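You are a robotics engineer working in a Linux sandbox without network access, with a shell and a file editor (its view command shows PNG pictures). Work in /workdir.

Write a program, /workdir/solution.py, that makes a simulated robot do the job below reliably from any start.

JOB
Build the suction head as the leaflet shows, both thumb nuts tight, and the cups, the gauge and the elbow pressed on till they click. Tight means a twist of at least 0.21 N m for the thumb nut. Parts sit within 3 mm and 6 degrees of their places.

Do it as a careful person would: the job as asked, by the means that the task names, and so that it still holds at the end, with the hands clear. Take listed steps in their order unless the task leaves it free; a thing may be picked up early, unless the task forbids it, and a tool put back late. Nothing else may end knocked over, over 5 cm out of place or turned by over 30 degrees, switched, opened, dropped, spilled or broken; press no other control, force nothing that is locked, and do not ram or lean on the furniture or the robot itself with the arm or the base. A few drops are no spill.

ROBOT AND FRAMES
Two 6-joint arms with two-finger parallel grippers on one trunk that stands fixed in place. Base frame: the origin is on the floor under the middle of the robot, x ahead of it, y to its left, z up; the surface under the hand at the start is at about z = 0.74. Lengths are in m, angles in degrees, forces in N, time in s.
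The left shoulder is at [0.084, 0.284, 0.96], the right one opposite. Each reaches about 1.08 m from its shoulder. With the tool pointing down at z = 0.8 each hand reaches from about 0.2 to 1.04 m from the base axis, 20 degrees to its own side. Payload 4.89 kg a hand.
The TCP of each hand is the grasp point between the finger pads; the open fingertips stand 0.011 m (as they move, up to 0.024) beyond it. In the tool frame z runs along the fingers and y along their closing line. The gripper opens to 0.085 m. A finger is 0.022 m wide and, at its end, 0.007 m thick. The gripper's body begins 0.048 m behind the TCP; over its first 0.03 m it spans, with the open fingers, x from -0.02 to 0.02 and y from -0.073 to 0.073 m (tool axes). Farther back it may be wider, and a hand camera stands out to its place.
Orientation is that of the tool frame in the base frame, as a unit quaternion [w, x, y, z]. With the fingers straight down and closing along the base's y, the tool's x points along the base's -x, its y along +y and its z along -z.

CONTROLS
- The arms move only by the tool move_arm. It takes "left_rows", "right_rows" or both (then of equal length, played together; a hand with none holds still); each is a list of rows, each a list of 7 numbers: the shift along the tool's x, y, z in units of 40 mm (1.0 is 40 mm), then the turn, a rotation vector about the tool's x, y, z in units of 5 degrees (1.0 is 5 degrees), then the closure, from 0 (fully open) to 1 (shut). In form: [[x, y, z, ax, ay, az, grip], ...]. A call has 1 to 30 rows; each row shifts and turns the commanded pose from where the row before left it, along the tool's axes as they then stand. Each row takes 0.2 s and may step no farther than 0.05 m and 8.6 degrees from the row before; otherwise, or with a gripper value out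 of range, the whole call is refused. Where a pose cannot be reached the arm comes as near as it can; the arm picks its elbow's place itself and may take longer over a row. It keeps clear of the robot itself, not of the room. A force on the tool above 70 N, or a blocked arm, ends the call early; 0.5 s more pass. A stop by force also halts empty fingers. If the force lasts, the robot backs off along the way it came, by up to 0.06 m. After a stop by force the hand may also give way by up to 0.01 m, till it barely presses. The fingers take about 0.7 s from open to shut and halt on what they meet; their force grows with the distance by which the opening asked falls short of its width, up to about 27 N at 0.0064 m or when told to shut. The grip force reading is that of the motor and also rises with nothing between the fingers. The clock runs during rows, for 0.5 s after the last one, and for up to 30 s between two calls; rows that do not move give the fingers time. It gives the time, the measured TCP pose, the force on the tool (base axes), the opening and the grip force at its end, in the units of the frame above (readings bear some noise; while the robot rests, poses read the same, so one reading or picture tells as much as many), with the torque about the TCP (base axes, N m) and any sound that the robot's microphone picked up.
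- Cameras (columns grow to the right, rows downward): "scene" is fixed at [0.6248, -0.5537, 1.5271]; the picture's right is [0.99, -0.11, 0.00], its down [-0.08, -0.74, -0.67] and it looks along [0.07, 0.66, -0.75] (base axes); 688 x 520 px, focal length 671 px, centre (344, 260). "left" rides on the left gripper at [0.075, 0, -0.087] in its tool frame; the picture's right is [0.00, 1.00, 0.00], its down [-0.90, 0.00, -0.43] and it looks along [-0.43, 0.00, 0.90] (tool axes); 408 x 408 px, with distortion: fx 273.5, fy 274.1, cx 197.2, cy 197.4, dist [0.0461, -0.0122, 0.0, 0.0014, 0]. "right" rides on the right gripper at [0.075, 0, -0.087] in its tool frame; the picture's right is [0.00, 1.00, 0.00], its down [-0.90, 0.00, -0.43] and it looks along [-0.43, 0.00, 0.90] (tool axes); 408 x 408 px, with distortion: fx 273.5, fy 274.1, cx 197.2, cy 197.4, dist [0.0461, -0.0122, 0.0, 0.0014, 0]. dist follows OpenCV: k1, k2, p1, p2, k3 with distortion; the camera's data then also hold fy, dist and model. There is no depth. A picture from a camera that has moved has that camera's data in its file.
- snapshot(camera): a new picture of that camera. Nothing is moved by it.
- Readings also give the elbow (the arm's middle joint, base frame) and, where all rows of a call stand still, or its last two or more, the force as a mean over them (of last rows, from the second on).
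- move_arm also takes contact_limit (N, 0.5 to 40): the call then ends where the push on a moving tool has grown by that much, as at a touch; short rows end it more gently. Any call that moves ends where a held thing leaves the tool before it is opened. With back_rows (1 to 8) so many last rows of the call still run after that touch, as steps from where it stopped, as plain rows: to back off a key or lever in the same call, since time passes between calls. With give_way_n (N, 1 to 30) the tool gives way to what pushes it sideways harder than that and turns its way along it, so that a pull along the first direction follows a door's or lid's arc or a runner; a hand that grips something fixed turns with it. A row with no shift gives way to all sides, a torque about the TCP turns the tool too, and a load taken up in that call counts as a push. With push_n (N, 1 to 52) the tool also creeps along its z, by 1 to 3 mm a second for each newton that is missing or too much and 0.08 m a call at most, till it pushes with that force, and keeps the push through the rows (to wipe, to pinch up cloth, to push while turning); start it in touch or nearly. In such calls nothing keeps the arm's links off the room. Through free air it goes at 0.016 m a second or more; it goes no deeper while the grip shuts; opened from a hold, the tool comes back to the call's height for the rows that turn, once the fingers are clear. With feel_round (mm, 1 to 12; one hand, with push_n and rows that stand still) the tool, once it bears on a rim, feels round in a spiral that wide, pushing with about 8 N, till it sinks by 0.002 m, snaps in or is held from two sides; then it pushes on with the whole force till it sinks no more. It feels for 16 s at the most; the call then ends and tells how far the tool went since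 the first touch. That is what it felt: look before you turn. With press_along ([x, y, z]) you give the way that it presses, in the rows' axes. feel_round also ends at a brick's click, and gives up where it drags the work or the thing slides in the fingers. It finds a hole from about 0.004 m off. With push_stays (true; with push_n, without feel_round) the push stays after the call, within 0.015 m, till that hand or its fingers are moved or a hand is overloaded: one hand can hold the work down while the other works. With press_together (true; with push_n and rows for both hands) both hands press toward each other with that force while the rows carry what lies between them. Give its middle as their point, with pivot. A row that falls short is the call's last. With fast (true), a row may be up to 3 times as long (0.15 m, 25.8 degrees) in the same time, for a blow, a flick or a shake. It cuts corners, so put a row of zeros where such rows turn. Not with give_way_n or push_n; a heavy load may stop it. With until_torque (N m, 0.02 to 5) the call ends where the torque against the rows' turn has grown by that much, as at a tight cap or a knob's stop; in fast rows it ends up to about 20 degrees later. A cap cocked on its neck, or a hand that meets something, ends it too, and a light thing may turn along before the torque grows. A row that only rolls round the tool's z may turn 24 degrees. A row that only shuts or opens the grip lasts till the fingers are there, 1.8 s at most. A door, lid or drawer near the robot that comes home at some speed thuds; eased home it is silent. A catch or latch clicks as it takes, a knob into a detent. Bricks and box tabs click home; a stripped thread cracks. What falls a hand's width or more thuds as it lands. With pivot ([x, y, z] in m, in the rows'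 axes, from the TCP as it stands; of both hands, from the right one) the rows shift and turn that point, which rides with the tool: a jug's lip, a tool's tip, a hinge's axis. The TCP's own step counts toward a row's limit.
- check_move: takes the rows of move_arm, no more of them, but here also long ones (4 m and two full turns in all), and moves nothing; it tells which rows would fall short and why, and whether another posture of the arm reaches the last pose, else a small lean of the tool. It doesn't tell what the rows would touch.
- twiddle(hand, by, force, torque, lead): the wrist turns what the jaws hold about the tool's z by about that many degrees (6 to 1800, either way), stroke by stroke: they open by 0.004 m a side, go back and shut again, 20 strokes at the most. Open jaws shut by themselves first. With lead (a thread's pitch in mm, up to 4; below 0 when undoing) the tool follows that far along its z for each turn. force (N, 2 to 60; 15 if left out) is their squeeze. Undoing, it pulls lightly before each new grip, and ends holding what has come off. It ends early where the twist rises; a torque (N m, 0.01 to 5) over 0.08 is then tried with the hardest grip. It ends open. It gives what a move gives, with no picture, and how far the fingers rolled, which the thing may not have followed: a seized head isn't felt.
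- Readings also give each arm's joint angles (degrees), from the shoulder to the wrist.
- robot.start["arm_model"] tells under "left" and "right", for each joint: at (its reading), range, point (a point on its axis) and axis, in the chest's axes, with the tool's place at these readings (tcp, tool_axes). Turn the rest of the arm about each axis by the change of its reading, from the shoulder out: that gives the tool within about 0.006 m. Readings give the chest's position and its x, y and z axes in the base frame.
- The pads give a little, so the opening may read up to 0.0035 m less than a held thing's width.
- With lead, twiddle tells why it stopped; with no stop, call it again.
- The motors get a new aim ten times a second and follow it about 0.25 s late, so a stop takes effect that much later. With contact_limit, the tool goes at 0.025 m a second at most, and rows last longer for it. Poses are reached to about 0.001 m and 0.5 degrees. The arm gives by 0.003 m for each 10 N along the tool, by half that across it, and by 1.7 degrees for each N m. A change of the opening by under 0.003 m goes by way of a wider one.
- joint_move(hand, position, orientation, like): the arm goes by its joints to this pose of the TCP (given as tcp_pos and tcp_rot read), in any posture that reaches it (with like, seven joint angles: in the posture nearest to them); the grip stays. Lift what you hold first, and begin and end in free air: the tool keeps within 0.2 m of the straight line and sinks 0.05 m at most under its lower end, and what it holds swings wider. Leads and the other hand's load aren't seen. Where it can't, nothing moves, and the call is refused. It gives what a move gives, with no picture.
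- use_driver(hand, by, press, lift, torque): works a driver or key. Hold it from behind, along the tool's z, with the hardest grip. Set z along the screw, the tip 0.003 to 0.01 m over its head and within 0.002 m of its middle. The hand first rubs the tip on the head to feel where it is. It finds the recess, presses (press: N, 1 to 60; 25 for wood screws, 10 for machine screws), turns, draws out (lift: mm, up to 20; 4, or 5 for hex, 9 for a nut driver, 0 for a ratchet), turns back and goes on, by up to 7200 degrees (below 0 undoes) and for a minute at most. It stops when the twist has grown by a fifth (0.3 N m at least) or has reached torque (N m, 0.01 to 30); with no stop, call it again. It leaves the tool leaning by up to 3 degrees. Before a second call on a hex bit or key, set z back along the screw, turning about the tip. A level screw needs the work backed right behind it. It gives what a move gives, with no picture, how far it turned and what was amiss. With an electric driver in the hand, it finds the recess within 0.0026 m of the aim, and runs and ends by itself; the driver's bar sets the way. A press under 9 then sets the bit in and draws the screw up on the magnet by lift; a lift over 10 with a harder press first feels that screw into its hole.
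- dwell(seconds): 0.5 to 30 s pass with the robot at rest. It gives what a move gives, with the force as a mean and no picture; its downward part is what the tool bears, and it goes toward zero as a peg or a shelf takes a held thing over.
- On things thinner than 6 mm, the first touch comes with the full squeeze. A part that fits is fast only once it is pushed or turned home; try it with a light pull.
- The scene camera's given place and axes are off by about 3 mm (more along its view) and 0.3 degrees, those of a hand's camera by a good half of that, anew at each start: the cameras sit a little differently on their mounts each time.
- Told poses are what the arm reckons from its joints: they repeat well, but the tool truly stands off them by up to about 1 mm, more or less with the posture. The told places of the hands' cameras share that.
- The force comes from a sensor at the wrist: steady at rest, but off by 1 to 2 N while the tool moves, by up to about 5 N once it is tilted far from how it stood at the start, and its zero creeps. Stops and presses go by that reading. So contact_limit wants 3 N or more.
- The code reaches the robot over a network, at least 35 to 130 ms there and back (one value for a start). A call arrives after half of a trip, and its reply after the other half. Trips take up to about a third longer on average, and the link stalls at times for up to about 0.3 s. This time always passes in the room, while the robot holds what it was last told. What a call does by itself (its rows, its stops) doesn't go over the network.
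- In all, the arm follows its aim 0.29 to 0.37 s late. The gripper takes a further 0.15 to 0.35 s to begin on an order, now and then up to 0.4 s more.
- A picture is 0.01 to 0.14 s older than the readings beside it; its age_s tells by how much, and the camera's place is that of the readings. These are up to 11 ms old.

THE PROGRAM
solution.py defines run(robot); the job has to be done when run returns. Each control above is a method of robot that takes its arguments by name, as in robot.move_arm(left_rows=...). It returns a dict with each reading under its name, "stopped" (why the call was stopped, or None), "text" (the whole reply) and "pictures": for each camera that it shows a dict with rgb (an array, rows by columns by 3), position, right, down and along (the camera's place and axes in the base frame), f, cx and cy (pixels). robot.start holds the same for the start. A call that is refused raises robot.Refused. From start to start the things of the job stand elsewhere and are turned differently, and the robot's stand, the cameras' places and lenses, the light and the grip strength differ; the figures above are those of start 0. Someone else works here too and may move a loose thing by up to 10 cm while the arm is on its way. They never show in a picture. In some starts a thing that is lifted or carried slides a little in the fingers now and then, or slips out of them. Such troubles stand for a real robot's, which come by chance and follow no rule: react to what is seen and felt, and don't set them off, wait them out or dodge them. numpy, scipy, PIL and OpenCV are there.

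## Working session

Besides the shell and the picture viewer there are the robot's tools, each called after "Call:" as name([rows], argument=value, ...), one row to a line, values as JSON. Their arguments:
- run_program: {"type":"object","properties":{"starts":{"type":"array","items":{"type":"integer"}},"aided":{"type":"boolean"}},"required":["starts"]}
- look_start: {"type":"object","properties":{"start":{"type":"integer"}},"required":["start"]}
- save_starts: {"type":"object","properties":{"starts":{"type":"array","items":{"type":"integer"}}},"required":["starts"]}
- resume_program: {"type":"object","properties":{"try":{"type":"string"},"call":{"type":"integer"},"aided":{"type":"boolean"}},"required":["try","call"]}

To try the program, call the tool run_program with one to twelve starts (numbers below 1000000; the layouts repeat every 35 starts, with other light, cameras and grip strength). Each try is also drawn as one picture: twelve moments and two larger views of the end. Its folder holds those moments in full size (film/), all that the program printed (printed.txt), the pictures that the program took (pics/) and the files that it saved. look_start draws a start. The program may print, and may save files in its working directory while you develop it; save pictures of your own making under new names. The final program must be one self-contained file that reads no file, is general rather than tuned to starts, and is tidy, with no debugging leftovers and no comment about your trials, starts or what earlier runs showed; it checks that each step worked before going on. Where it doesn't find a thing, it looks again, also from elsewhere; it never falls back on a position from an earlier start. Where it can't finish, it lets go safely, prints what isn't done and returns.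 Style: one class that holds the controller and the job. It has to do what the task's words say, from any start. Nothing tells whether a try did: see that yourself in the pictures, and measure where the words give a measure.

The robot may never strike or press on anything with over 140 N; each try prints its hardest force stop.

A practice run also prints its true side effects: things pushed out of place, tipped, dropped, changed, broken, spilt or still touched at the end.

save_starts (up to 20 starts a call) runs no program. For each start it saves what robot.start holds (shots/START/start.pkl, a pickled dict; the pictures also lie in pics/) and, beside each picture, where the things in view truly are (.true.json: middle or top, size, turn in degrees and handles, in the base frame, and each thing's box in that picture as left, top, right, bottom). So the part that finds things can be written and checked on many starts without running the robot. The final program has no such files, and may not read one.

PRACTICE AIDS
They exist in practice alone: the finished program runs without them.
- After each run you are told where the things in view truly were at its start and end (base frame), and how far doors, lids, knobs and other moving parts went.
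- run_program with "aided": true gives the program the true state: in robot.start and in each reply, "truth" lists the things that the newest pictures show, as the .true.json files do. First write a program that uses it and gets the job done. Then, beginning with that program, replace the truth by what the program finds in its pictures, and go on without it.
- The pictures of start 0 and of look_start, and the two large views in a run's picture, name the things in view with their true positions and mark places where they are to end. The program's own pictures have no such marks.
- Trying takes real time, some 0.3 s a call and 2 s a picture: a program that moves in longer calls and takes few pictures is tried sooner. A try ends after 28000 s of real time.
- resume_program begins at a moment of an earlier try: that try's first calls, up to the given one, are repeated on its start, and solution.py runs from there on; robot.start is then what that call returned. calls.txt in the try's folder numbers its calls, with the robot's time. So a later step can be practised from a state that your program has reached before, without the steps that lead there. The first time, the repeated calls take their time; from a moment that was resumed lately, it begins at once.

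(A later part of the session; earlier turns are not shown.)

Call:
run_program(starts=[57,65,70,71,72,73,75,77,78,79,80,81])

```text
start 57: the program ran to its end; ended at 1176 s after 661 calls; force stops 0; side effects: none; picture: runs/026_start57/film.png
truly, at the start (base frame, m): vacuum manifold middle [0.834, 0.081, 0.774], turned -87.0 degrees; brass stem middle [0.688, 0.365, 0.783], turned -102.0 degrees; nylon sleeve middle [1.024, -0.079, 0.752], turned 142.0 degrees; brass stem middle [0.675, 0.306, 0.783], turned -102.0 degrees; nylon sleeve middle [0.734, 0.028, 0.752], turned 101.0 degrees; brass stem middle [0.747, 0.352, 0.783], turned -102.0 degrees; nylon sleeve middle [0.925, -0.199, 0.748], turned 92.0 degrees; brass stem middle [0.734, 0.293, 0.783], turned -102.0 degrees; nylon sleeve middle [0.87, -0.391, 0.752], turned 112.0 degrees; clamp bar middle [0.949, 0.016, 0.757], turned -91.0 degrees; suction cup middle [0.683, -0.297, 0.752], turned -155.0 degrees; suction cup middle [0.961, -0.226, 0.752], turned -128.0 degrees; suction cup middle [0.669, -0.148, 0.752], turned 38.0 degrees; suction cup middle [0.778, -0.108, 0.752], turned -171.0 degrees; thumb nut middle [0.866, -0.277, 0.755], turned -104.0 degrees; thumb nut middle [0.763, -0.384, 0.747], turned -84.0 degrees
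truly, at the end (base frame, m): vacuum manifold middle [0.833, 0.081, 0.774], turned -87.0 degrees; brass stem middle [0.858, 0.016, 0.784], turned -129.0 degrees; nylon sleeve middle [0.854, 0.104, 0.778], turned 137.0 degrees; brass stem middle [0.854, 0.104, 0.784], turned -114.0 degrees; nylon sleeve middle [0.851, 0.148, 0.778], turned 120.0 degrees; brass stem middle [0.856, 0.06, 0.784], turned -129.0 degrees; nylon sleeve middle [0.857, 0.06, 0.778], turned 84.0 degrees; brass stem middle [0.851, 0.148, 0.784], turned -113.0 degrees; nylon sleeve middle [0.858, 0.017, 0.778], turned 159.0 degrees; clamp bar middle [0.855, 0.082, 0.793], turned -87.0 degrees; suction cup middle [0.858, 0.016, 0.824], turned -92.0 degrees; suction cup middle [0.856, 0.06, 0.824], turned -33.0 degrees; suction cup middle [0.854, 0.104, 0.824], turned 10.0 degrees; suction cup middle [0.851, 0.148, 0.824], turned -154.0 degrees; thumb nut middle [0.849, 0.198, 0.803], turned -86.0 degrees; thumb nut middle [0.86, -0.034, 0.803], turned -88.0 degrees
Trying again: no cup is where it was last seen.

start 65: the program ran to its end; ended at 864 s after 519 calls; force stops 0; side effects: none; picture: runs/026_start65/film.png
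truly, at the start (base frame, m): vacuum manifold middle [0.726, 0.014, 0.774], turned -80.0 degrees; brass stem middle [0.626, 0.268, 0.783], turned -84.0 degrees; nylon sleeve middle [0.726, -0.434, 0.752], turned -20.0 degrees; brass stem middle [0.632, 0.208, 0.783], turned -84.0 degrees; nylon sleeve middle [0.632, -0.439, 0.752], turned -155.0 degrees; brass stem middle [0.685, 0.274, 0.783], turned -84.0 degrees; nylon sleeve middle [0.892, -0.075, 0.752], turned -150.0 degrees; brass stem middle [0.692, 0.214, 0.783], turned -84.0 degrees; nylon sleeve middle [0.874, -0.216, 0.752], turned -139.0 degrees; clamp bar middle [0.835, 0.0, 0.757], turned -90.0 degrees; suction cup middle [0.577, -0.036, 0.752], turned -10.0 degrees; suction cup middle [0.548, -0.123, 0.752], turned 5.0 degrees; suction cup middle [0.604, -0.138, 0.752], turned -140.0 degrees; suction cup middle [0.703, -0.165, 0.752], turned 53.0 degrees; thumb nut middle [0.784, -0.432, 0.747], turned -54.0 degrees; thumb nut middle [0.854, -0.342, 0.747], turned 11.0 degrees
truly, at the end (base frame, m): vacuum manifold middle [0.726, 0.014, 0.774], turned -80.0 degrees; brass stem middle [0.759, -0.047, 0.784], turned -104.0 degrees; nylon sleeve middle [0.751, -0.004, 0.778], turned 17.0 degrees; brass stem middle [0.743, 0.039, 0.784], turned -74.0 degrees; nylon sleeve middle [0.759, -0.047, 0.778], turned -114.0 degrees; brass stem middle [0.751, -0.004, 0.784], turned -119.0 degrees; nylon sleeve middle [0.736, 0.082, 0.778], turned -109.0 degrees; brass stem middle [0.736, 0.082, 0.784], turned -88.0 degrees; nylon sleeve middle [0.743, 0.039, 0.778], turned -114.0 degrees; clamp bar middle [0.747, 0.018, 0.793], turned -80.0 degrees; suction cup middle [0.736, 0.082, 0.824], turned 0.0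 degrees; suction cup middle [0.759, -0.047, 0.824], turned 30.0 degrees; suction cup middle [0.751, -0.004, 0.824], turned -100.0 degrees; suction cup middle [0.743, 0.039, 0.824], turned 49.0 degrees; thumb nut middle [0.767, -0.097, 0.803], turned -50.0 degrees; thumb nut middle [0.727, 0.132, 0.803], turned 27.0 degrees

start 70: the program ran to its end; ended at 992 s after 585 calls; force stops 0; side effects: none; picture: runs/026_start70/film.png
truly, at the start (base frame, m): vacuum manifold middle [0.792, 0.132, 0.774], turned -86.0 degrees; brass stem middle [0.712, 0.378, 0.783], turned -92.0 degrees; nylon sleeve middle [0.704, 0.178, 0.752], turned 164.0 degrees; brass stem middle [0.71, 0.318, 0.783], turned -92.0 degrees; nylon sleeve middle [0.704, -0.017, 0.752], turned -142.0 degrees; brass stem middle [0.772, 0.376, 0.783], turned -92.0 degrees; nylon sleeve middle [0.641, -0.019, 0.752], turned 151.0 degrees; brass stem middle [0.77, 0.316, 0.783], turned -92.0 degrees; nylon sleeve middle [0.641, -0.185, 0.748], turned -91.0 degrees; clamp bar middle [0.92, 0.135, 0.757], turned -102.0 degrees; suction cup middle [0.653, 0.043, 0.752], turned -137.0 degrees; suction cup middle [0.944, -0.038, 0.752], turned 107.0 degrees; suction cup middle [0.803, -0.208, 0.76], turned 47.0 degrees; suction cup middle [0.884, -0.044, 0.752], turned -39.0 degrees; thumb nut middle [0.96, -0.184, 0.747], turned -1.0 degrees; thumb nut middle [0.864, -0.168, 0.752], turned -114.0 degrees
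truly, at the end (base frame, m): vacuum manifold middle [0.792, 0.132, 0.774], turned -87.0 degrees; brass stem middle [0.818, 0.067, 0.784], turned -119.0 degrees; nylon sleeve middle [0.811, 0.199, 0.778], turned 170.0 degrees; brass stem middle [0.813, 0.155, 0.784], turned -103.0 degrees; nylon sleeve middle [0.813, 0.155, 0.778], turned -123.0 degrees; brass stem middle [0.815, 0.111, 0.784], turned -133.0 degrees; nylon sleeve middle [0.815, 0.11, 0.778], turned 167.0 degrees; brass stem middle [0.81, 0.199, 0.784], turned -106.0 degrees; nylon sleeve middle [0.818, 0.067, 0.778], turned -86.0 degrees; clamp bar middle [0.813, 0.133, 0.793], turned -87.0 degrees; suction cup middle [0.81, 0.199, 0.824], turned -118.0 degrees; suction cup middle [0.815, 0.111, 0.824], turned 100.0 degrees; suction cup middle [0.818, 0.067, 0.824], turned 95.0 degrees; suction cup middle [0.813, 0.155, 0.824], turned -53.0 degrees; thumb nut middle [0.821, 0.017, 0.803], turned -3.0 degrees; thumb nut middle [0.808, 0.249, 0.803], turned -107.0 degrees

start 71: the program ran to its end; ended at 965 s after 600 calls; force stops 0; side effects: none; picture: runs/026_start71/film.png
truly, at the start (base frame, m): vacuum manifold middle [0.807, 0.039, 0.774], turned -92.0 degrees; brass stem middle [0.746, 0.31, 0.783], turned -100.0 degrees; nylon sleeve middle [0.765, -0.418, 0.752], turned 162.0 degrees; brass stem middle [0.735, 0.251, 0.783], turned -100.0 degrees; nylon sleeve middle [0.635, -0.214, 0.752], turned -66.0 degrees; brass stem middle [0.805, 0.3, 0.783], turned -100.0 degrees; nylon sleeve middle [0.68, -0.052, 0.752], turned -156.0 degrees; brass stem middle [0.794, 0.241, 0.783], turned -100.0 degrees; nylon sleeve middle [0.729, 0.128, 0.752], turned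 -80.0 degrees; clamp bar middle [0.939, 0.017, 0.757], turned -104.0 degrees; suction cup middle [0.715, -0.309, 0.76], turned 78.0 degrees; suction cup middle [1.004, -0.227, 0.752], turned 41.0 degrees; suction cup middle [0.833, -0.15, 0.752], turned 129.0 degrees; suction cup middle [0.79, -0.29, 0.76], turned 38.0 degrees; thumb nut middle [0.743, -0.375, 0.751], turned -8.0 degrees; thumb nut middle [0.898, -0.324, 0.755], turned -17.0 degrees
truly, at the end (base frame, m): vacuum manifold middle [0.806, 0.039, 0.774], turned -92.0 degrees; brass stem middle [0.825, -0.028, 0.784], turned -117.0 degrees; nylon sleeve middle [0.826, -0.028, 0.778], turned -137.0 degrees; brass stem middle [0.828, 0.06, 0.784], turned -117.0 degrees; nylon sleeve middle [0.827, 0.015, 0.778], turned -34.0 degrees; brass stem middle [0.827, 0.016, 0.784], turned -117.0 degrees; nylon sleeve middle [0.828, 0.059, 0.778], turned -143.0 degrees; brass stem middle [0.829, 0.104, 0.784], turned -115.0 degrees; nylon sleeve middle [0.83, 0.104, 0.778], turned -78.0 degrees; clamp bar middle [0.827, 0.037, 0.793], turned -92.0 degrees; suction cup middle [0.825, -0.028, 0.824], turned 107.0 degrees; suction cup middle [0.828, 0.06, 0.824], turned 24.0 degrees; suction cup middle [0.829, 0.104, 0.824], turned 114.0 degrees; suction cup middle [0.827, 0.016, 0.824], turned 82.0 degrees; thumb nut middle [0.824, -0.078, 0.803], turned 7.0 degrees; thumb nut middle [0.831, 0.154, 0.803], turned -8.0 degrees

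start 72: the program ran to its end; ended at 1156 s after 631 calls; force stops 0; side effects: none; picture: runs/026_start72/film.png
truly, at the start (base frame, m): vacuum manifold middle [0.766, 0.093, 0.774], turned -100.0 degrees; brass stem middle [0.7, 0.379, 0.783], turned -90.0 degrees; nylon sleeve middle [0.863, -0.386, 0.752], turned 42.0 degrees; brass stem middle [0.7, 0.319, 0.783], turned -90.0 degrees; nylon sleeve middle [0.698, -0.314, 0.76], turned -136.0 degrees; brass stem middle [0.76, 0.379, 0.783], turned -90.0 degrees; nylon sleeve middle [0.592, 0.064, 0.752], turned -61.0 degrees; brass stem middle [0.76, 0.319, 0.783], turned -90.0 degrees; nylon sleeve middle [0.916, -0.072, 0.752], turned 28.0 degrees; clamp bar middle [0.921, 0.086, 0.757], turned -80.0 degrees; suction cup middle [0.677, -0.098, 0.752], turned 109.0 degrees; suction cup middle [0.787, -0.084, 0.752], turned -13.0 degrees; suction cup middle [0.965, -0.203, 0.752], turned 154.0 degrees; suction cup middle [0.749, -0.34, 0.751], turned 25.0 degrees; thumb nut middle [0.61, 0.0, 0.747], turned -23.0 degrees; thumb nut middle [0.969, -0.1, 0.747], turned -75.0 degrees
truly, at the end (base frame, m): vacuum manifold middle [0.767, 0.094, 0.774], turned -100.0 degrees; brass stem middle [0.777, 0.025, 0.784], turned -115.0 degrees; nylon sleeve middle [0.777, 0.025, 0.778], turned 80.0 degrees; brass stem middle [0.793, 0.112, 0.784], turned -100.0 degrees; nylon sleeve middle [0.784, 0.068, 0.778], turned -100.0 degrees; brass stem middle [0.784, 0.068, 0.784], turned -70.0 degrees; nylon sleeve middle [0.8, 0.155, 0.778], turned -51.0 degrees; brass stem middle [0.8, 0.155, 0.784], turned -99.0 degrees; nylon sleeve middle [0.793, 0.112, 0.778], turned 50.0 degrees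; clamp bar middle [0.788, 0.089, 0.793], turned -100.0 degrees; suction cup middle [0.793, 0.112, 0.824], turned 115.0 degrees; suction cup middle [0.8, 0.155, 0.824], turned 7.0 degrees; suction cup middle [0.784, 0.068, 0.824], turned -156.0 degrees; suction cup middle [0.777, 0.025, 0.824], turned 69.0 degrees; thumb nut middle [0.809, 0.204, 0.803], turned -26.0 degrees; thumb nut middle [0.768, -0.024, 0.803], turned -83.0 degrees
Trying again: the stem slipped out of the fingers.
Trying again: the stem is not on its seat.

start 73: the program ran to its end; ended at 1236 s after 876 calls; force stops 0; side effects: none; picture: runs/026_start73/film.png
truly, at the start (base frame, m): vacuum manifold middle [0.711, 0.112, 0.774], turned 10.0 degrees; brass stem middle [0.657, 0.308, 0.783], turned -62.0 degrees; nylon sleeve middle [0.955, -0.292, 0.752], turned -145.0 degrees; brass stem middle [0.685, 0.255, 0.783], turned -62.0 degrees; nylon sleeve middle [0.689, -0.282, 0.76], turned -179.0 degrees; brass stem middle [0.71, 0.336, 0.783], turned -62.0 degrees; nylon sleeve middle [0.933, -0.156, 0.752], turned 15.0 degrees; brass stem middle [0.738, 0.283, 0.783], turned -62.0 degrees; nylon sleeve middle [0.885, 0.177, 0.752], turned 156.0 degrees; clamp bar middle [0.893, 0.021, 0.757], turned -91.0 degrees; suction cup middle [0.683, -0.006, 0.752], turned 20.0 degrees; suction cup middle [0.605, -0.277, 0.752], turned 115.0 degrees; suction cup middle [0.604, -0.093, 0.752], turned -39.0 degrees; suction cup middle [0.617, -0.149, 0.752], turned 45.0 degrees; thumb nut middle [0.59, -0.157, 0.747], turned -12.0 degrees; thumb nut middle [0.97, -0.22, 0.747], turned 78.0 degrees
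truly, at the end (base frame, m): vacuum manifold middle [0.71, 0.112, 0.774], turned 10.0 degrees; brass stem middle [0.728, 0.137, 0.784], turned -82.0 degrees; nylon sleeve middle [0.772, 0.146, 0.778], turned -111.0 degrees; brass stem middle [0.642, 0.123, 0.784], turned -67.0 degrees; nylon sleeve middle [0.728, 0.137, 0.778], turned -142.0 degrees; brass stem middle [0.772, 0.145, 0.784], turned -51.0 degrees; nylon sleeve middle [0.685, 0.13, 0.778], turned 39.0 degrees; brass stem middle [0.685, 0.13, 0.784], turned -82.0 degrees; nylon sleeve middle [0.642, 0.122, 0.778], turned 137.0 degrees; clamp bar middle [0.707, 0.134, 0.793], turned -171.0 degrees; suction cup middle [0.642, 0.123, 0.824], turned 30.0 degrees; suction cup middle [0.772, 0.145, 0.824], turned 154.0 degrees; suction cup middle [0.685, 0.13, 0.824], turned -15.0 degrees; suction cup middle [0.728, 0.137, 0.824], turned 177.0 degrees; thumb nut middle [0.592, 0.115, 0.803], turned 8.0 degrees; thumb nut middle [0.821, 0.153, 0.803], turned 52.0 degrees
Trying again: the sleeve has been moved.
Trying again: no sleeve is where it was last seen.

start 75: the program ran to its end; ended at 999 s after 569 calls; force stops 0; side effects: none; picture: runs/026_start75/film.png
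truly, at the start (base frame, m): vacuum manifold middle [0.659, 0.039, 0.774], turned -109.0 degrees; brass stem middle [0.569, 0.286, 0.783], turned -88.0 degrees; nylon sleeve middle [0.705, -0.179, 0.748], turned 177.0 degrees; brass stem middle [0.57, 0.226, 0.783], turned -88.0 degrees; nylon sleeve middle [0.653, -0.278, 0.76], turned 38.0 degrees; brass stem middle [0.629, 0.287, 0.783], turned -88.0 degrees; nylon sleeve middle [0.658, -0.144, 0.752], turned 178.0 degrees; brass stem middle [0.63, 0.227, 0.783], turned -88.0 degrees; nylon sleeve middle [0.726, -0.163, 0.752], turned -67.0 degrees; clamp bar middle [0.834, -0.006, 0.757], turned -70.0 degrees; suction cup middle [0.494, -0.348, 0.752], turned 41.0 degrees; suction cup middle [0.754, -0.445, 0.752], turned 152.0 degrees; suction cup middle [0.532, -0.156, 0.752], turned 108.0 degrees; suction cup middle [0.519, -0.335, 0.752], turned 58.0 degrees; thumb nut middle [0.831, -0.281, 0.747], turned 179.0 degrees; thumb nut middle [0.638, -0.389, 0.747], turned 41.0 degrees
truly, at the end (base frame, m): vacuum manifold middle [0.659, 0.039, 0.774], turned -110.0 degrees; brass stem middle [0.657, -0.031, 0.784], turned -108.0 degrees; nylon sleeve middle [0.672, 0.011, 0.778], turned -124.0 degrees; brass stem middle [0.687, 0.052, 0.784], turned -92.0 degrees; nylon sleeve middle [0.657, -0.03, 0.778], turned 62.0 degrees; brass stem middle [0.672, 0.011, 0.784], turned -77.0 degrees; nylon sleeve middle [0.702, 0.094, 0.778], turned -171.0 degrees; brass stem middle [0.702, 0.094, 0.784], turned -93.0 degrees; nylon sleeve middle [0.688, 0.052, 0.778], turned -40.0 degrees; clamp bar middle [0.68, 0.032, 0.793], turned -109.0 degrees; suction cup middle [0.672, 0.011, 0.824], turned 67.0 degrees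; suction cup middle [0.657, -0.031, 0.824], turned -167.0 degrees; suction cup middle [0.702, 0.094, 0.824], turned 119.0 degrees; suction cup middle [0.687, 0.052, 0.824], turned -141.0 degrees; thumb nut middle [0.718, 0.141, 0.803], turned -177.0 degrees; thumb nut middle [0.64, -0.078, 0.803], turned 47.0 degrees

start 77: the program ran to its end; ended at 1433 s after 771 calls; force stops 0; side effects: none; picture: runs/026_start77/film.png
truly, at the start (base frame, m): vacuum manifold middle [0.783, 0.07, 0.774], turned -97.0 degrees; brass stem middle [0.633, 0.313, 0.783], turned -89.0 degrees; nylon sleeve middle [0.751, -0.118, 0.752], turned 142.0 degrees; brass stem middle [0.635, 0.253, 0.783], turned -89.0 degrees; nylon sleeve middle [0.792, -0.144, 0.752], turned -157.0 degrees; brass stem middle [0.693, 0.315, 0.783], turned -89.0 degrees; nylon sleeve middle [0.646, -0.284, 0.748], turned 88.0 degrees; brass stem middle [0.695, 0.255, 0.783], turned -89.0 degrees; nylon sleeve middle [0.72, -0.208, 0.76], turned -108.0 degrees; clamp bar middle [0.893, 0.055, 0.757], turned -82.0 degrees; suction cup middle [0.602, -0.097, 0.752], turned 105.0 degrees; suction cup middle [0.981, -0.099, 0.752], turned 11.0 degrees; suction cup middle [0.948, -0.205, 0.752], turned 11.0 degrees; suction cup middle [0.928, -0.283, 0.752], turned 68.0 degrees; thumb nut middle [0.886, -0.107, 0.747], turned -106.0 degrees; thumb nut middle [0.846, -0.242, 0.755], turned 58.0 degrees
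truly, at the end (base frame, m): vacuum manifold middle [0.784, 0.07, 0.774], turned -97.0 degrees; brass stem middle [0.797, 0.002, 0.784], turned -111.0 degrees; nylon sleeve middle [0.813, 0.133, 0.778], turned 162.0 degrees; brass stem middle [0.808, 0.089, 0.784], turned -97.0 degrees; nylon sleeve middle [0.807, 0.089, 0.778], turned -137.0 degrees; brass stem middle [0.803, 0.046, 0.784], turned 51.0 degrees; nylon sleeve middle [0.798, 0.002, 0.778], turned 54.0 degrees; brass stem middle [0.813, 0.133, 0.784], turned -95.0 degrees; nylon sleeve middle [0.803, 0.046, 0.778], turned -110.0 degrees; clamp bar middle [0.805, 0.068, 0.793], turned -97.0 degrees; suction cup middle [0.808, 0.089, 0.824], turned 83.0 degrees; suction cup middle [0.813, 0.133, 0.824], turned 44.0 degrees; suction cup middle [0.803, 0.046, 0.824], turned 50.0 degrees; suction cup middle [0.797, 0.002, 0.824], turned 83.0 degrees; thumb nut middle [0.819, 0.183, 0.803], turned -92.0 degrees; thumb nut middle [0.791, -0.048, 0.803], turned 49.0 degrees
Trying again: the hand did not get to its pose.
Trying again: the stem did not go in.
Trying again: the stem did not go in.
Trying again: the hand did not get to its pose.
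Trying again: the hand did not get to its pose.
Trying again: the hand did not get to its pose.
Trying again: the hand did not get to its pose.
Trying again: the stem is not on its seat.
Trying again: the stem slipped out of the fingers.

start 78: the program ran to its end; ended at 1141 s after 713 calls; force stops 0; side effects: none; picture: runs/026_start78/film.png
truly, at the start (base frame, m): vacuum manifold middle [0.894, 0.072, 0.774], turned -94.0 degrees; brass stem middle [0.812, 0.473, 0.783], turned -120.0 degrees; nylon sleeve middle [0.958, -0.249, 0.76], turned 147.0 degrees; brass stem middle [0.782, 0.421, 0.783], turned -120.0 degrees; nylon sleeve middle [0.73, -0.23, 0.752], turned -41.0 degrees; brass stem middle [0.864, 0.443, 0.783], turned -120.0 degrees; nylon sleeve middle [0.796, -0.008, 0.752], turned -133.0 degrees; brass stem middle [0.834, 0.391, 0.783], turned -120.0 degrees; nylon sleeve middle [1.036, -0.042, 0.752], turned 171.0 degrees; clamp bar middle [0.985, 0.1, 0.757], turned -90.0 degrees; suction cup middle [0.735, 0.12, 0.752], turned 79.0 degrees; suction cup middle [0.724, 0.009, 0.752], turned -58.0 degrees; suction cup middle [0.713, -0.077, 0.752], turned 72.0 degrees; suction cup middle [0.889, -0.223, 0.76], turned 173.0 degrees; thumb nut middle [0.904, -0.11, 0.756], turned 87.0 degrees; thumb nut middle [0.804, -0.315, 0.747], turned -94.0 degrees
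truly, at the end (base frame, m): vacuum manifold middle [0.892, 0.072, 0.774], turned -94.0 degrees; brass stem middle [0.909, 0.004, 0.784], turned -139.0 degrees; nylon sleeve middle [0.913, 0.048, 0.778], turned -132.0 degrees; brass stem middle [0.913, 0.048, 0.784], turned -160.0 degrees; nylon sleeve middle [0.909, 0.005, 0.778], turned -30.0 degrees; brass stem middle [0.916, 0.092, 0.784], turned -101.0 degrees; nylon sleeve middle [0.919, 0.135, 0.778], turned -122.0 degrees; brass stem middle [0.919, 0.136, 0.784], turned -139.0 degrees; nylon sleeve middle [0.916, 0.092, 0.778], turned 138.0 degrees; clamp bar middle [0.914, 0.069, 0.793], turned -94.0 degrees; suction cup middle [0.919, 0.136, 0.824], turned 90.0 degrees; suction cup middle [0.916, 0.092, 0.824], turned -137.0 degrees; suction cup middle [0.913, 0.048, 0.824], turned 81.0 degrees; suction cup middle [0.909, 0.004, 0.824], turned -133.0 degrees; thumb nut middle [0.923, 0.186, 0.803], turned 80.0 degrees; thumb nut middle [0.906, -0.046, 0.803], turned -100.0 degrees
Trying again: the hand has no room to turn the nut.

start 79: the program ran to its end; ended at 1113 s after 610 calls; force stops 0; side effects: none; picture: runs/026_start79/film.png
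truly, at the start (base frame, m): vacuum manifold middle [0.784, -0.099, 0.774], turned -85.0 degrees; brass stem middle [0.732, 0.174, 0.783], turned -91.0 degrees; nylon sleeve middle [0.9, -0.427, 0.76], turned -87.0 degrees; brass stem middle [0.731, 0.114, 0.783], turned -91.0 degrees; nylon sleeve middle [0.665, -0.323, 0.752], turned 172.0 degrees; brass stem middle [0.792, 0.174, 0.783], turned -91.0 degrees; nylon sleeve middle [1.018, 0.013, 0.752], turned -31.0 degrees; brass stem middle [0.791, 0.114, 0.783], turned -91.0 degrees; nylon sleeve middle [0.656, -0.125, 0.752], turned -109.0 degrees; clamp bar middle [0.935, -0.104, 0.757], turned -80.0 degrees; suction cup middle [0.98, -0.365, 0.752], turned 103.0 degrees; suction cup middle [0.872, -0.263, 0.752], turned -97.0 degrees; suction cup middle [0.896, -0.514, 0.752], turned -136.0 degrees; suction cup middle [0.655, -0.281, 0.752], turned -101.0 degrees; thumb nut middle [0.949, -0.27, 0.747], turned 131.0 degrees; thumb nut middle [0.79, -0.309, 0.755], turned -2.0 degrees
truly, at the end (base frame, m): vacuum manifold middle [0.785, -0.099, 0.774], turned -85.0 degrees; brass stem middle [0.812, -0.163, 0.784], turned -148.0 degrees; nylon sleeve middle [0.808, -0.12, 0.778], turned -101.0 degrees; brass stem middle [0.804, -0.076, 0.784], turned -101.0 degrees; nylon sleeve middle [0.812, -0.163, 0.778], turned -118.0 degrees; brass stem middle [0.808, -0.119, 0.784], turned -116.0 degrees; nylon sleeve middle [0.804, -0.076, 0.778], turned -39.0 degrees; brass stem middle [0.8, -0.032, 0.784], turned -101.0 degrees; nylon sleeve middle [0.801, -0.032, 0.778], turned -101.0 degrees; clamp bar middle [0.806, -0.097, 0.793], turned -85.0 degrees; suction cup middle [0.808, -0.119, 0.824], turned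 123.0 degrees; suction cup middle [0.8, -0.032, 0.824], turned -78.0 degrees; suction cup middle [0.812, -0.163, 0.824], turned -179.0 degrees; suction cup middle [0.804, -0.076, 0.824], turned -80.0 degrees; thumb nut middle [0.817, -0.213, 0.803], turned 116.0 degrees; thumb nut middle [0.796, 0.018, 0.803], turned -7.0 degrees
Trying again: no sleeve is where it was last seen.

start 80: the program ran to its end; ended at 926 s after 555 calls; force stops 0; side effects: none; picture: runs/026_start80/film.png
truly, at the start (base frame, m): vacuum manifold middle [0.848, 0.085, 0.774], turned -98.0 degrees; brass stem middle [0.8, 0.34, 0.783], turned -90.0 degrees; nylon sleeve middle [1.006, -0.378, 0.752], turned 122.0 degrees; brass stem middle [0.8, 0.28, 0.783], turned -90.0 degrees; nylon sleeve middle [0.757, -0.065, 0.752], turned 34.0 degrees; brass stem middle [0.86, 0.34, 0.783], turned -90.0 degrees; nylon sleeve middle [0.945, -0.299, 0.76], turned 47.0 degrees; brass stem middle [0.86, 0.28, 0.783], turned -90.0 degrees; nylon sleeve middle [0.976, -0.1, 0.752], turned 7.0 degrees; clamp bar middle [0.972, 0.079, 0.757], turned -91.0 degrees; suction cup middle [0.703, -0.084, 0.752], turned 130.0 degrees; suction cup middle [0.857, -0.384, 0.752], turned 71.0 degrees; suction cup middle [0.737, 0.014, 0.752], turned 129.0 degrees; suction cup middle [0.784, -0.393, 0.752], turned 115.0 degrees; thumb nut middle [0.716, -0.242, 0.747], turned -25.0 degrees; thumb nut middle [0.807, -0.095, 0.747], turned -38.0 degrees
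truly, at the end (base frame, m): vacuum manifold middle [0.847, 0.085, 0.774], turned -99.0 degrees; brass stem middle [0.859, 0.016, 0.784], turned -113.0 degrees; nylon sleeve middle [0.859, 0.016, 0.778], turned 141.0 degrees; brass stem middle [0.871, 0.103, 0.784], turned -98.0 degrees; nylon sleeve middle [0.878, 0.147, 0.778], turned 54.0 degrees; brass stem middle [0.865, 0.06, 0.784], turned -113.0 degrees; nylon sleeve middle [0.865, 0.061, 0.778], turned 99.0 degrees; brass stem middle [0.878, 0.147, 0.784], turned -100.0 degrees; nylon sleeve middle [0.872, 0.104, 0.778], turned 79.0 degrees; clamp bar middle [0.868, 0.082, 0.793], turned -98.0 degrees; suction cup middle [0.871, 0.103, 0.824], turned 106.0 degrees; suction cup middle [0.865, 0.06, 0.824], turned 135.0 degrees; suction cup middle [0.878, 0.147, 0.824], turned 140.0 degrees; suction cup middle [0.859, 0.016, 0.824], turned 151.0 degrees; thumb nut middle [0.851, -0.033, 0.803], turned -38.0 degrees; thumb nut middle [0.886, 0.197, 0.803], turned -45.0 degrees

start 81: the program ran to its end; ended at 918 s after 533 calls; force stops 0; side effects: none; picture: runs/026_start81/film.png
truly, at the start (base frame, m): vacuum manifold middle [0.614, 0.048, 0.774], turned 146.0 degrees; brass stem middle [0.707, 0.283, 0.783], turned -82.0 degrees; nylon sleeve middle [0.9, -0.218, 0.752], turned -39.0 degrees; brass stem middle [0.715, 0.223, 0.783], turned -82.0 degrees; nylon sleeve middle [0.608, -0.256, 0.76], turned -143.0 degrees; brass stem middle [0.766, 0.291, 0.783], turned -82.0 degrees; nylon sleeve middle [0.746, -0.341, 0.76], turned 59.0 degrees; brass stem middle [0.775, 0.231, 0.783], turned -82.0 degrees; nylon sleeve middle [0.534, -0.169, 0.752], turned 170.0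 degrees; clamp bar middle [0.792, -0.047, 0.757], turned -89.0 degrees; suction cup middle [0.761, -0.396, 0.752], turned -166.0 degrees; suction cup middle [0.525, -0.217, 0.752], turned -123.0 degrees; suction cup middle [0.852, -0.182, 0.752], turned 59.0 degrees; suction cup middle [0.688, -0.313, 0.76], turned -155.0 degrees; thumb nut middle [0.668, -0.424, 0.747], turned 146.0 degrees; thumb nut middle [0.669, -0.12, 0.747], turned -52.0 degrees
truly, at the end (base frame, m): vacuum manifold middle [0.613, 0.048, 0.774], turned 146.0 degrees; brass stem middle [0.583, 0.041, 0.784], turned -99.0 degrees; nylon sleeve middle [0.583, 0.042, 0.778], turned -27.0 degrees; brass stem middle [0.656, -0.007, 0.784], turned -101.0 degrees; nylon sleeve middle [0.619, 0.018, 0.778], turned -131.0 degrees; brass stem middle [0.546, 0.066, 0.784], turned -96.0 degrees; nylon sleeve middle [0.546, 0.066, 0.778], turned 98.0 degrees; brass stem middle [0.619, 0.017, 0.784], turned -130.0 degrees; nylon sleeve middle [0.656, -0.007, 0.778], turned 133.0 degrees; clamp bar middle [0.601, 0.029, 0.793], turned -34.0 degrees; suction cup middle [0.546, 0.066, 0.824], turned -126.0 degrees; suction cup middle [0.656, -0.007, 0.824], turned -96.0 degrees; suction cup middle [0.619, 0.017, 0.824], turned 69.0 degrees; suction cup middle [0.583, 0.041, 0.824], turned -142.0 degrees; thumb nut middle [0.505, 0.094, 0.803], turned 180.0 degrees; vacuum gauge middle [0.662, 0.041, 0.768], turned 23.0 degrees
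```

```bash
cd /workdir; cat dev/sum.py; python dev/sum.py 026 2>&1 | cut -c1-220 | head -120
```

```text
"""python dev/sum.py RUN [ctx]  compact summary of logs"""
import sys,glob,re,collections
for d in sorted(glob.glob(f'/workdir/runs/{sys.argv[1]}*')):
    L=open(d+'/log.txt').read().splitlines(); step=''; ev=[]; feel=0; mins={}
    for i,l in enumerate(L):
        if '== STEP' in l: step=l.split('STEP ')[1].replace(' ','')
        if 'TROUBLE' in l: ev.append((step+' '+re.sub(r'.*Error: |.*Refused: ','',l).split(" ['")[0][:70],l.split()[0][1:]+'/'+l.split('TROUBLE ')[1].split()[0]))
        if 'feel_round' in l: feel+=1; ev.append((step+' feel',l.split()[0][1:]))
        if 'heard' in l and 'snap' not in l: ev.append((step+' '+l.split("['")[-1][:30],l.split()[0][1:]))
        if 'held down' in l and 'TROUBLE' not in l: ev.append((step+' lift held',l.split()[0][1:]))
        m=re.search(r'INSPECT v(\d+)\+(\d) (\w+) ([\d.]+|None) (\[.*\]|None)',l)
        if m and (m[2]!='1' or max(abs(float(x)) for x in m[5][1:-1].split())>2): ev.append((step+' inspect '+m[0][8:],l.split()[0][1:]))
        m=re.search(r'hold v(\d+) d \[(.*?)\] \[(.*?)\]',l)
        if m and (max(abs(float(x)) for x in m[2].split())>2.5 or max(abs(float(x)) for x in m[3].split())>2): ev.append((step+' '+m[0],l.split()[0][1:]))
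        m=re.search(r'refit v(\d+) (\w+) \[(.*?)\]',l)
        if m and max(abs(float(x)) for x in m[3].split())>3: ev.append((step+' '+m[0],l.split()[0][1:]))
    print(d.split('/')[-1],'last:',step,'|',L[-1][:110])
    c=collections.OrderedDict()
    for e,at in ev: c.setdefault(e,[]).append(at)
    for e,at in c.items(): print('    ',e,'@'+at[0],f'x{len(at)}' if len(at)>1 else '')
026_start57 last: 16elbow | [661 t1176 r1431] END
     13cup no cup is where it was last seen @508/v137 
026_start65 last: 16elbow | [519 t864 r1113] END
     15gauge feel @475 
026_start70 last: 16elbow | [585 t992 r1357] END
     5sleeve inspect v54+1 sleeve 0.62 [-0.  -0.  -2.6] @152 
026_start71 last: 16elbow | [600 t965 r1332] END
     0stem inspect v23+1 stem 0.64 [-0.   0.  -2.2] @54 
     15gauge feel @554 
026_start72 last: 16elbow | [631 t1156 r1497] END
     0stem hold v22 d [ 0.01 -0.18  3.43] [-0.  0.  0.] @45 
     2stem the stem slipped out of the fingers @82/v34 
     2stem inspect v46+3 stem None None @109 
     2stem the stem is not on its seat @109/v49 
     2stem feel @133 
     6sleeve inspect v85+1 sleeve 0.71 [ 0.1 -0.1 -2.8] @234 
     9nut feel @292 
026_start73 last: 16elbow | [876 t1236 r1541] END
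     5sleeve the sleeve has been moved @139/v52 
     5sleeve no sleeve is where it was last seen @149/v56 
026_start75 last: 16elbow | [569 t999 r1331] END
     16elbow heard: pop'] @556 
026_start77 last: 16elbow | [771 t1433 r1805] END
     2stem the hand did not get to its pose @92/v35 x5
     2stem feel @102 x2
     2stem the stem did not go in @102/v36 x2
     2stem inspect v38+3 stem None None @150 
     2stem the stem is not on its seat @150/v41 
     2stem the stem slipped out of the fingers @184/v58 
     2stem inspect v85+1 stem 0.41 [-0.   0.  -2.7] @265 
     5sleeve inspect v104+2 sleeve 0.46 [-0.5  0.  -2.3] @331 
     16elbow feel @766 
026_start78 last: 16elbow | [713 t1141 r1467] END
     10nut the hand has no room to turn the nut @509/v127 
     10nut lift held @520 
     16elbow heard: pop'] @699 
026_start79 last: 16elbow | [610 t1113 r1421] END
     6sleeve no sleeve is where it was last seen @180/v62 
     7sleeve inspect v85+1 sleeve 0.49 [ 0.1  0.1 -4.2] @242 
026_start80 last: 16elbow | [555 t926 r1187] END
026_start81 last: 16elbow | [533 t918 r1181] END
     4sleeve inspect v47+1 sleeve 0.65 [ 0.   0.4 -2.6] @130 
```

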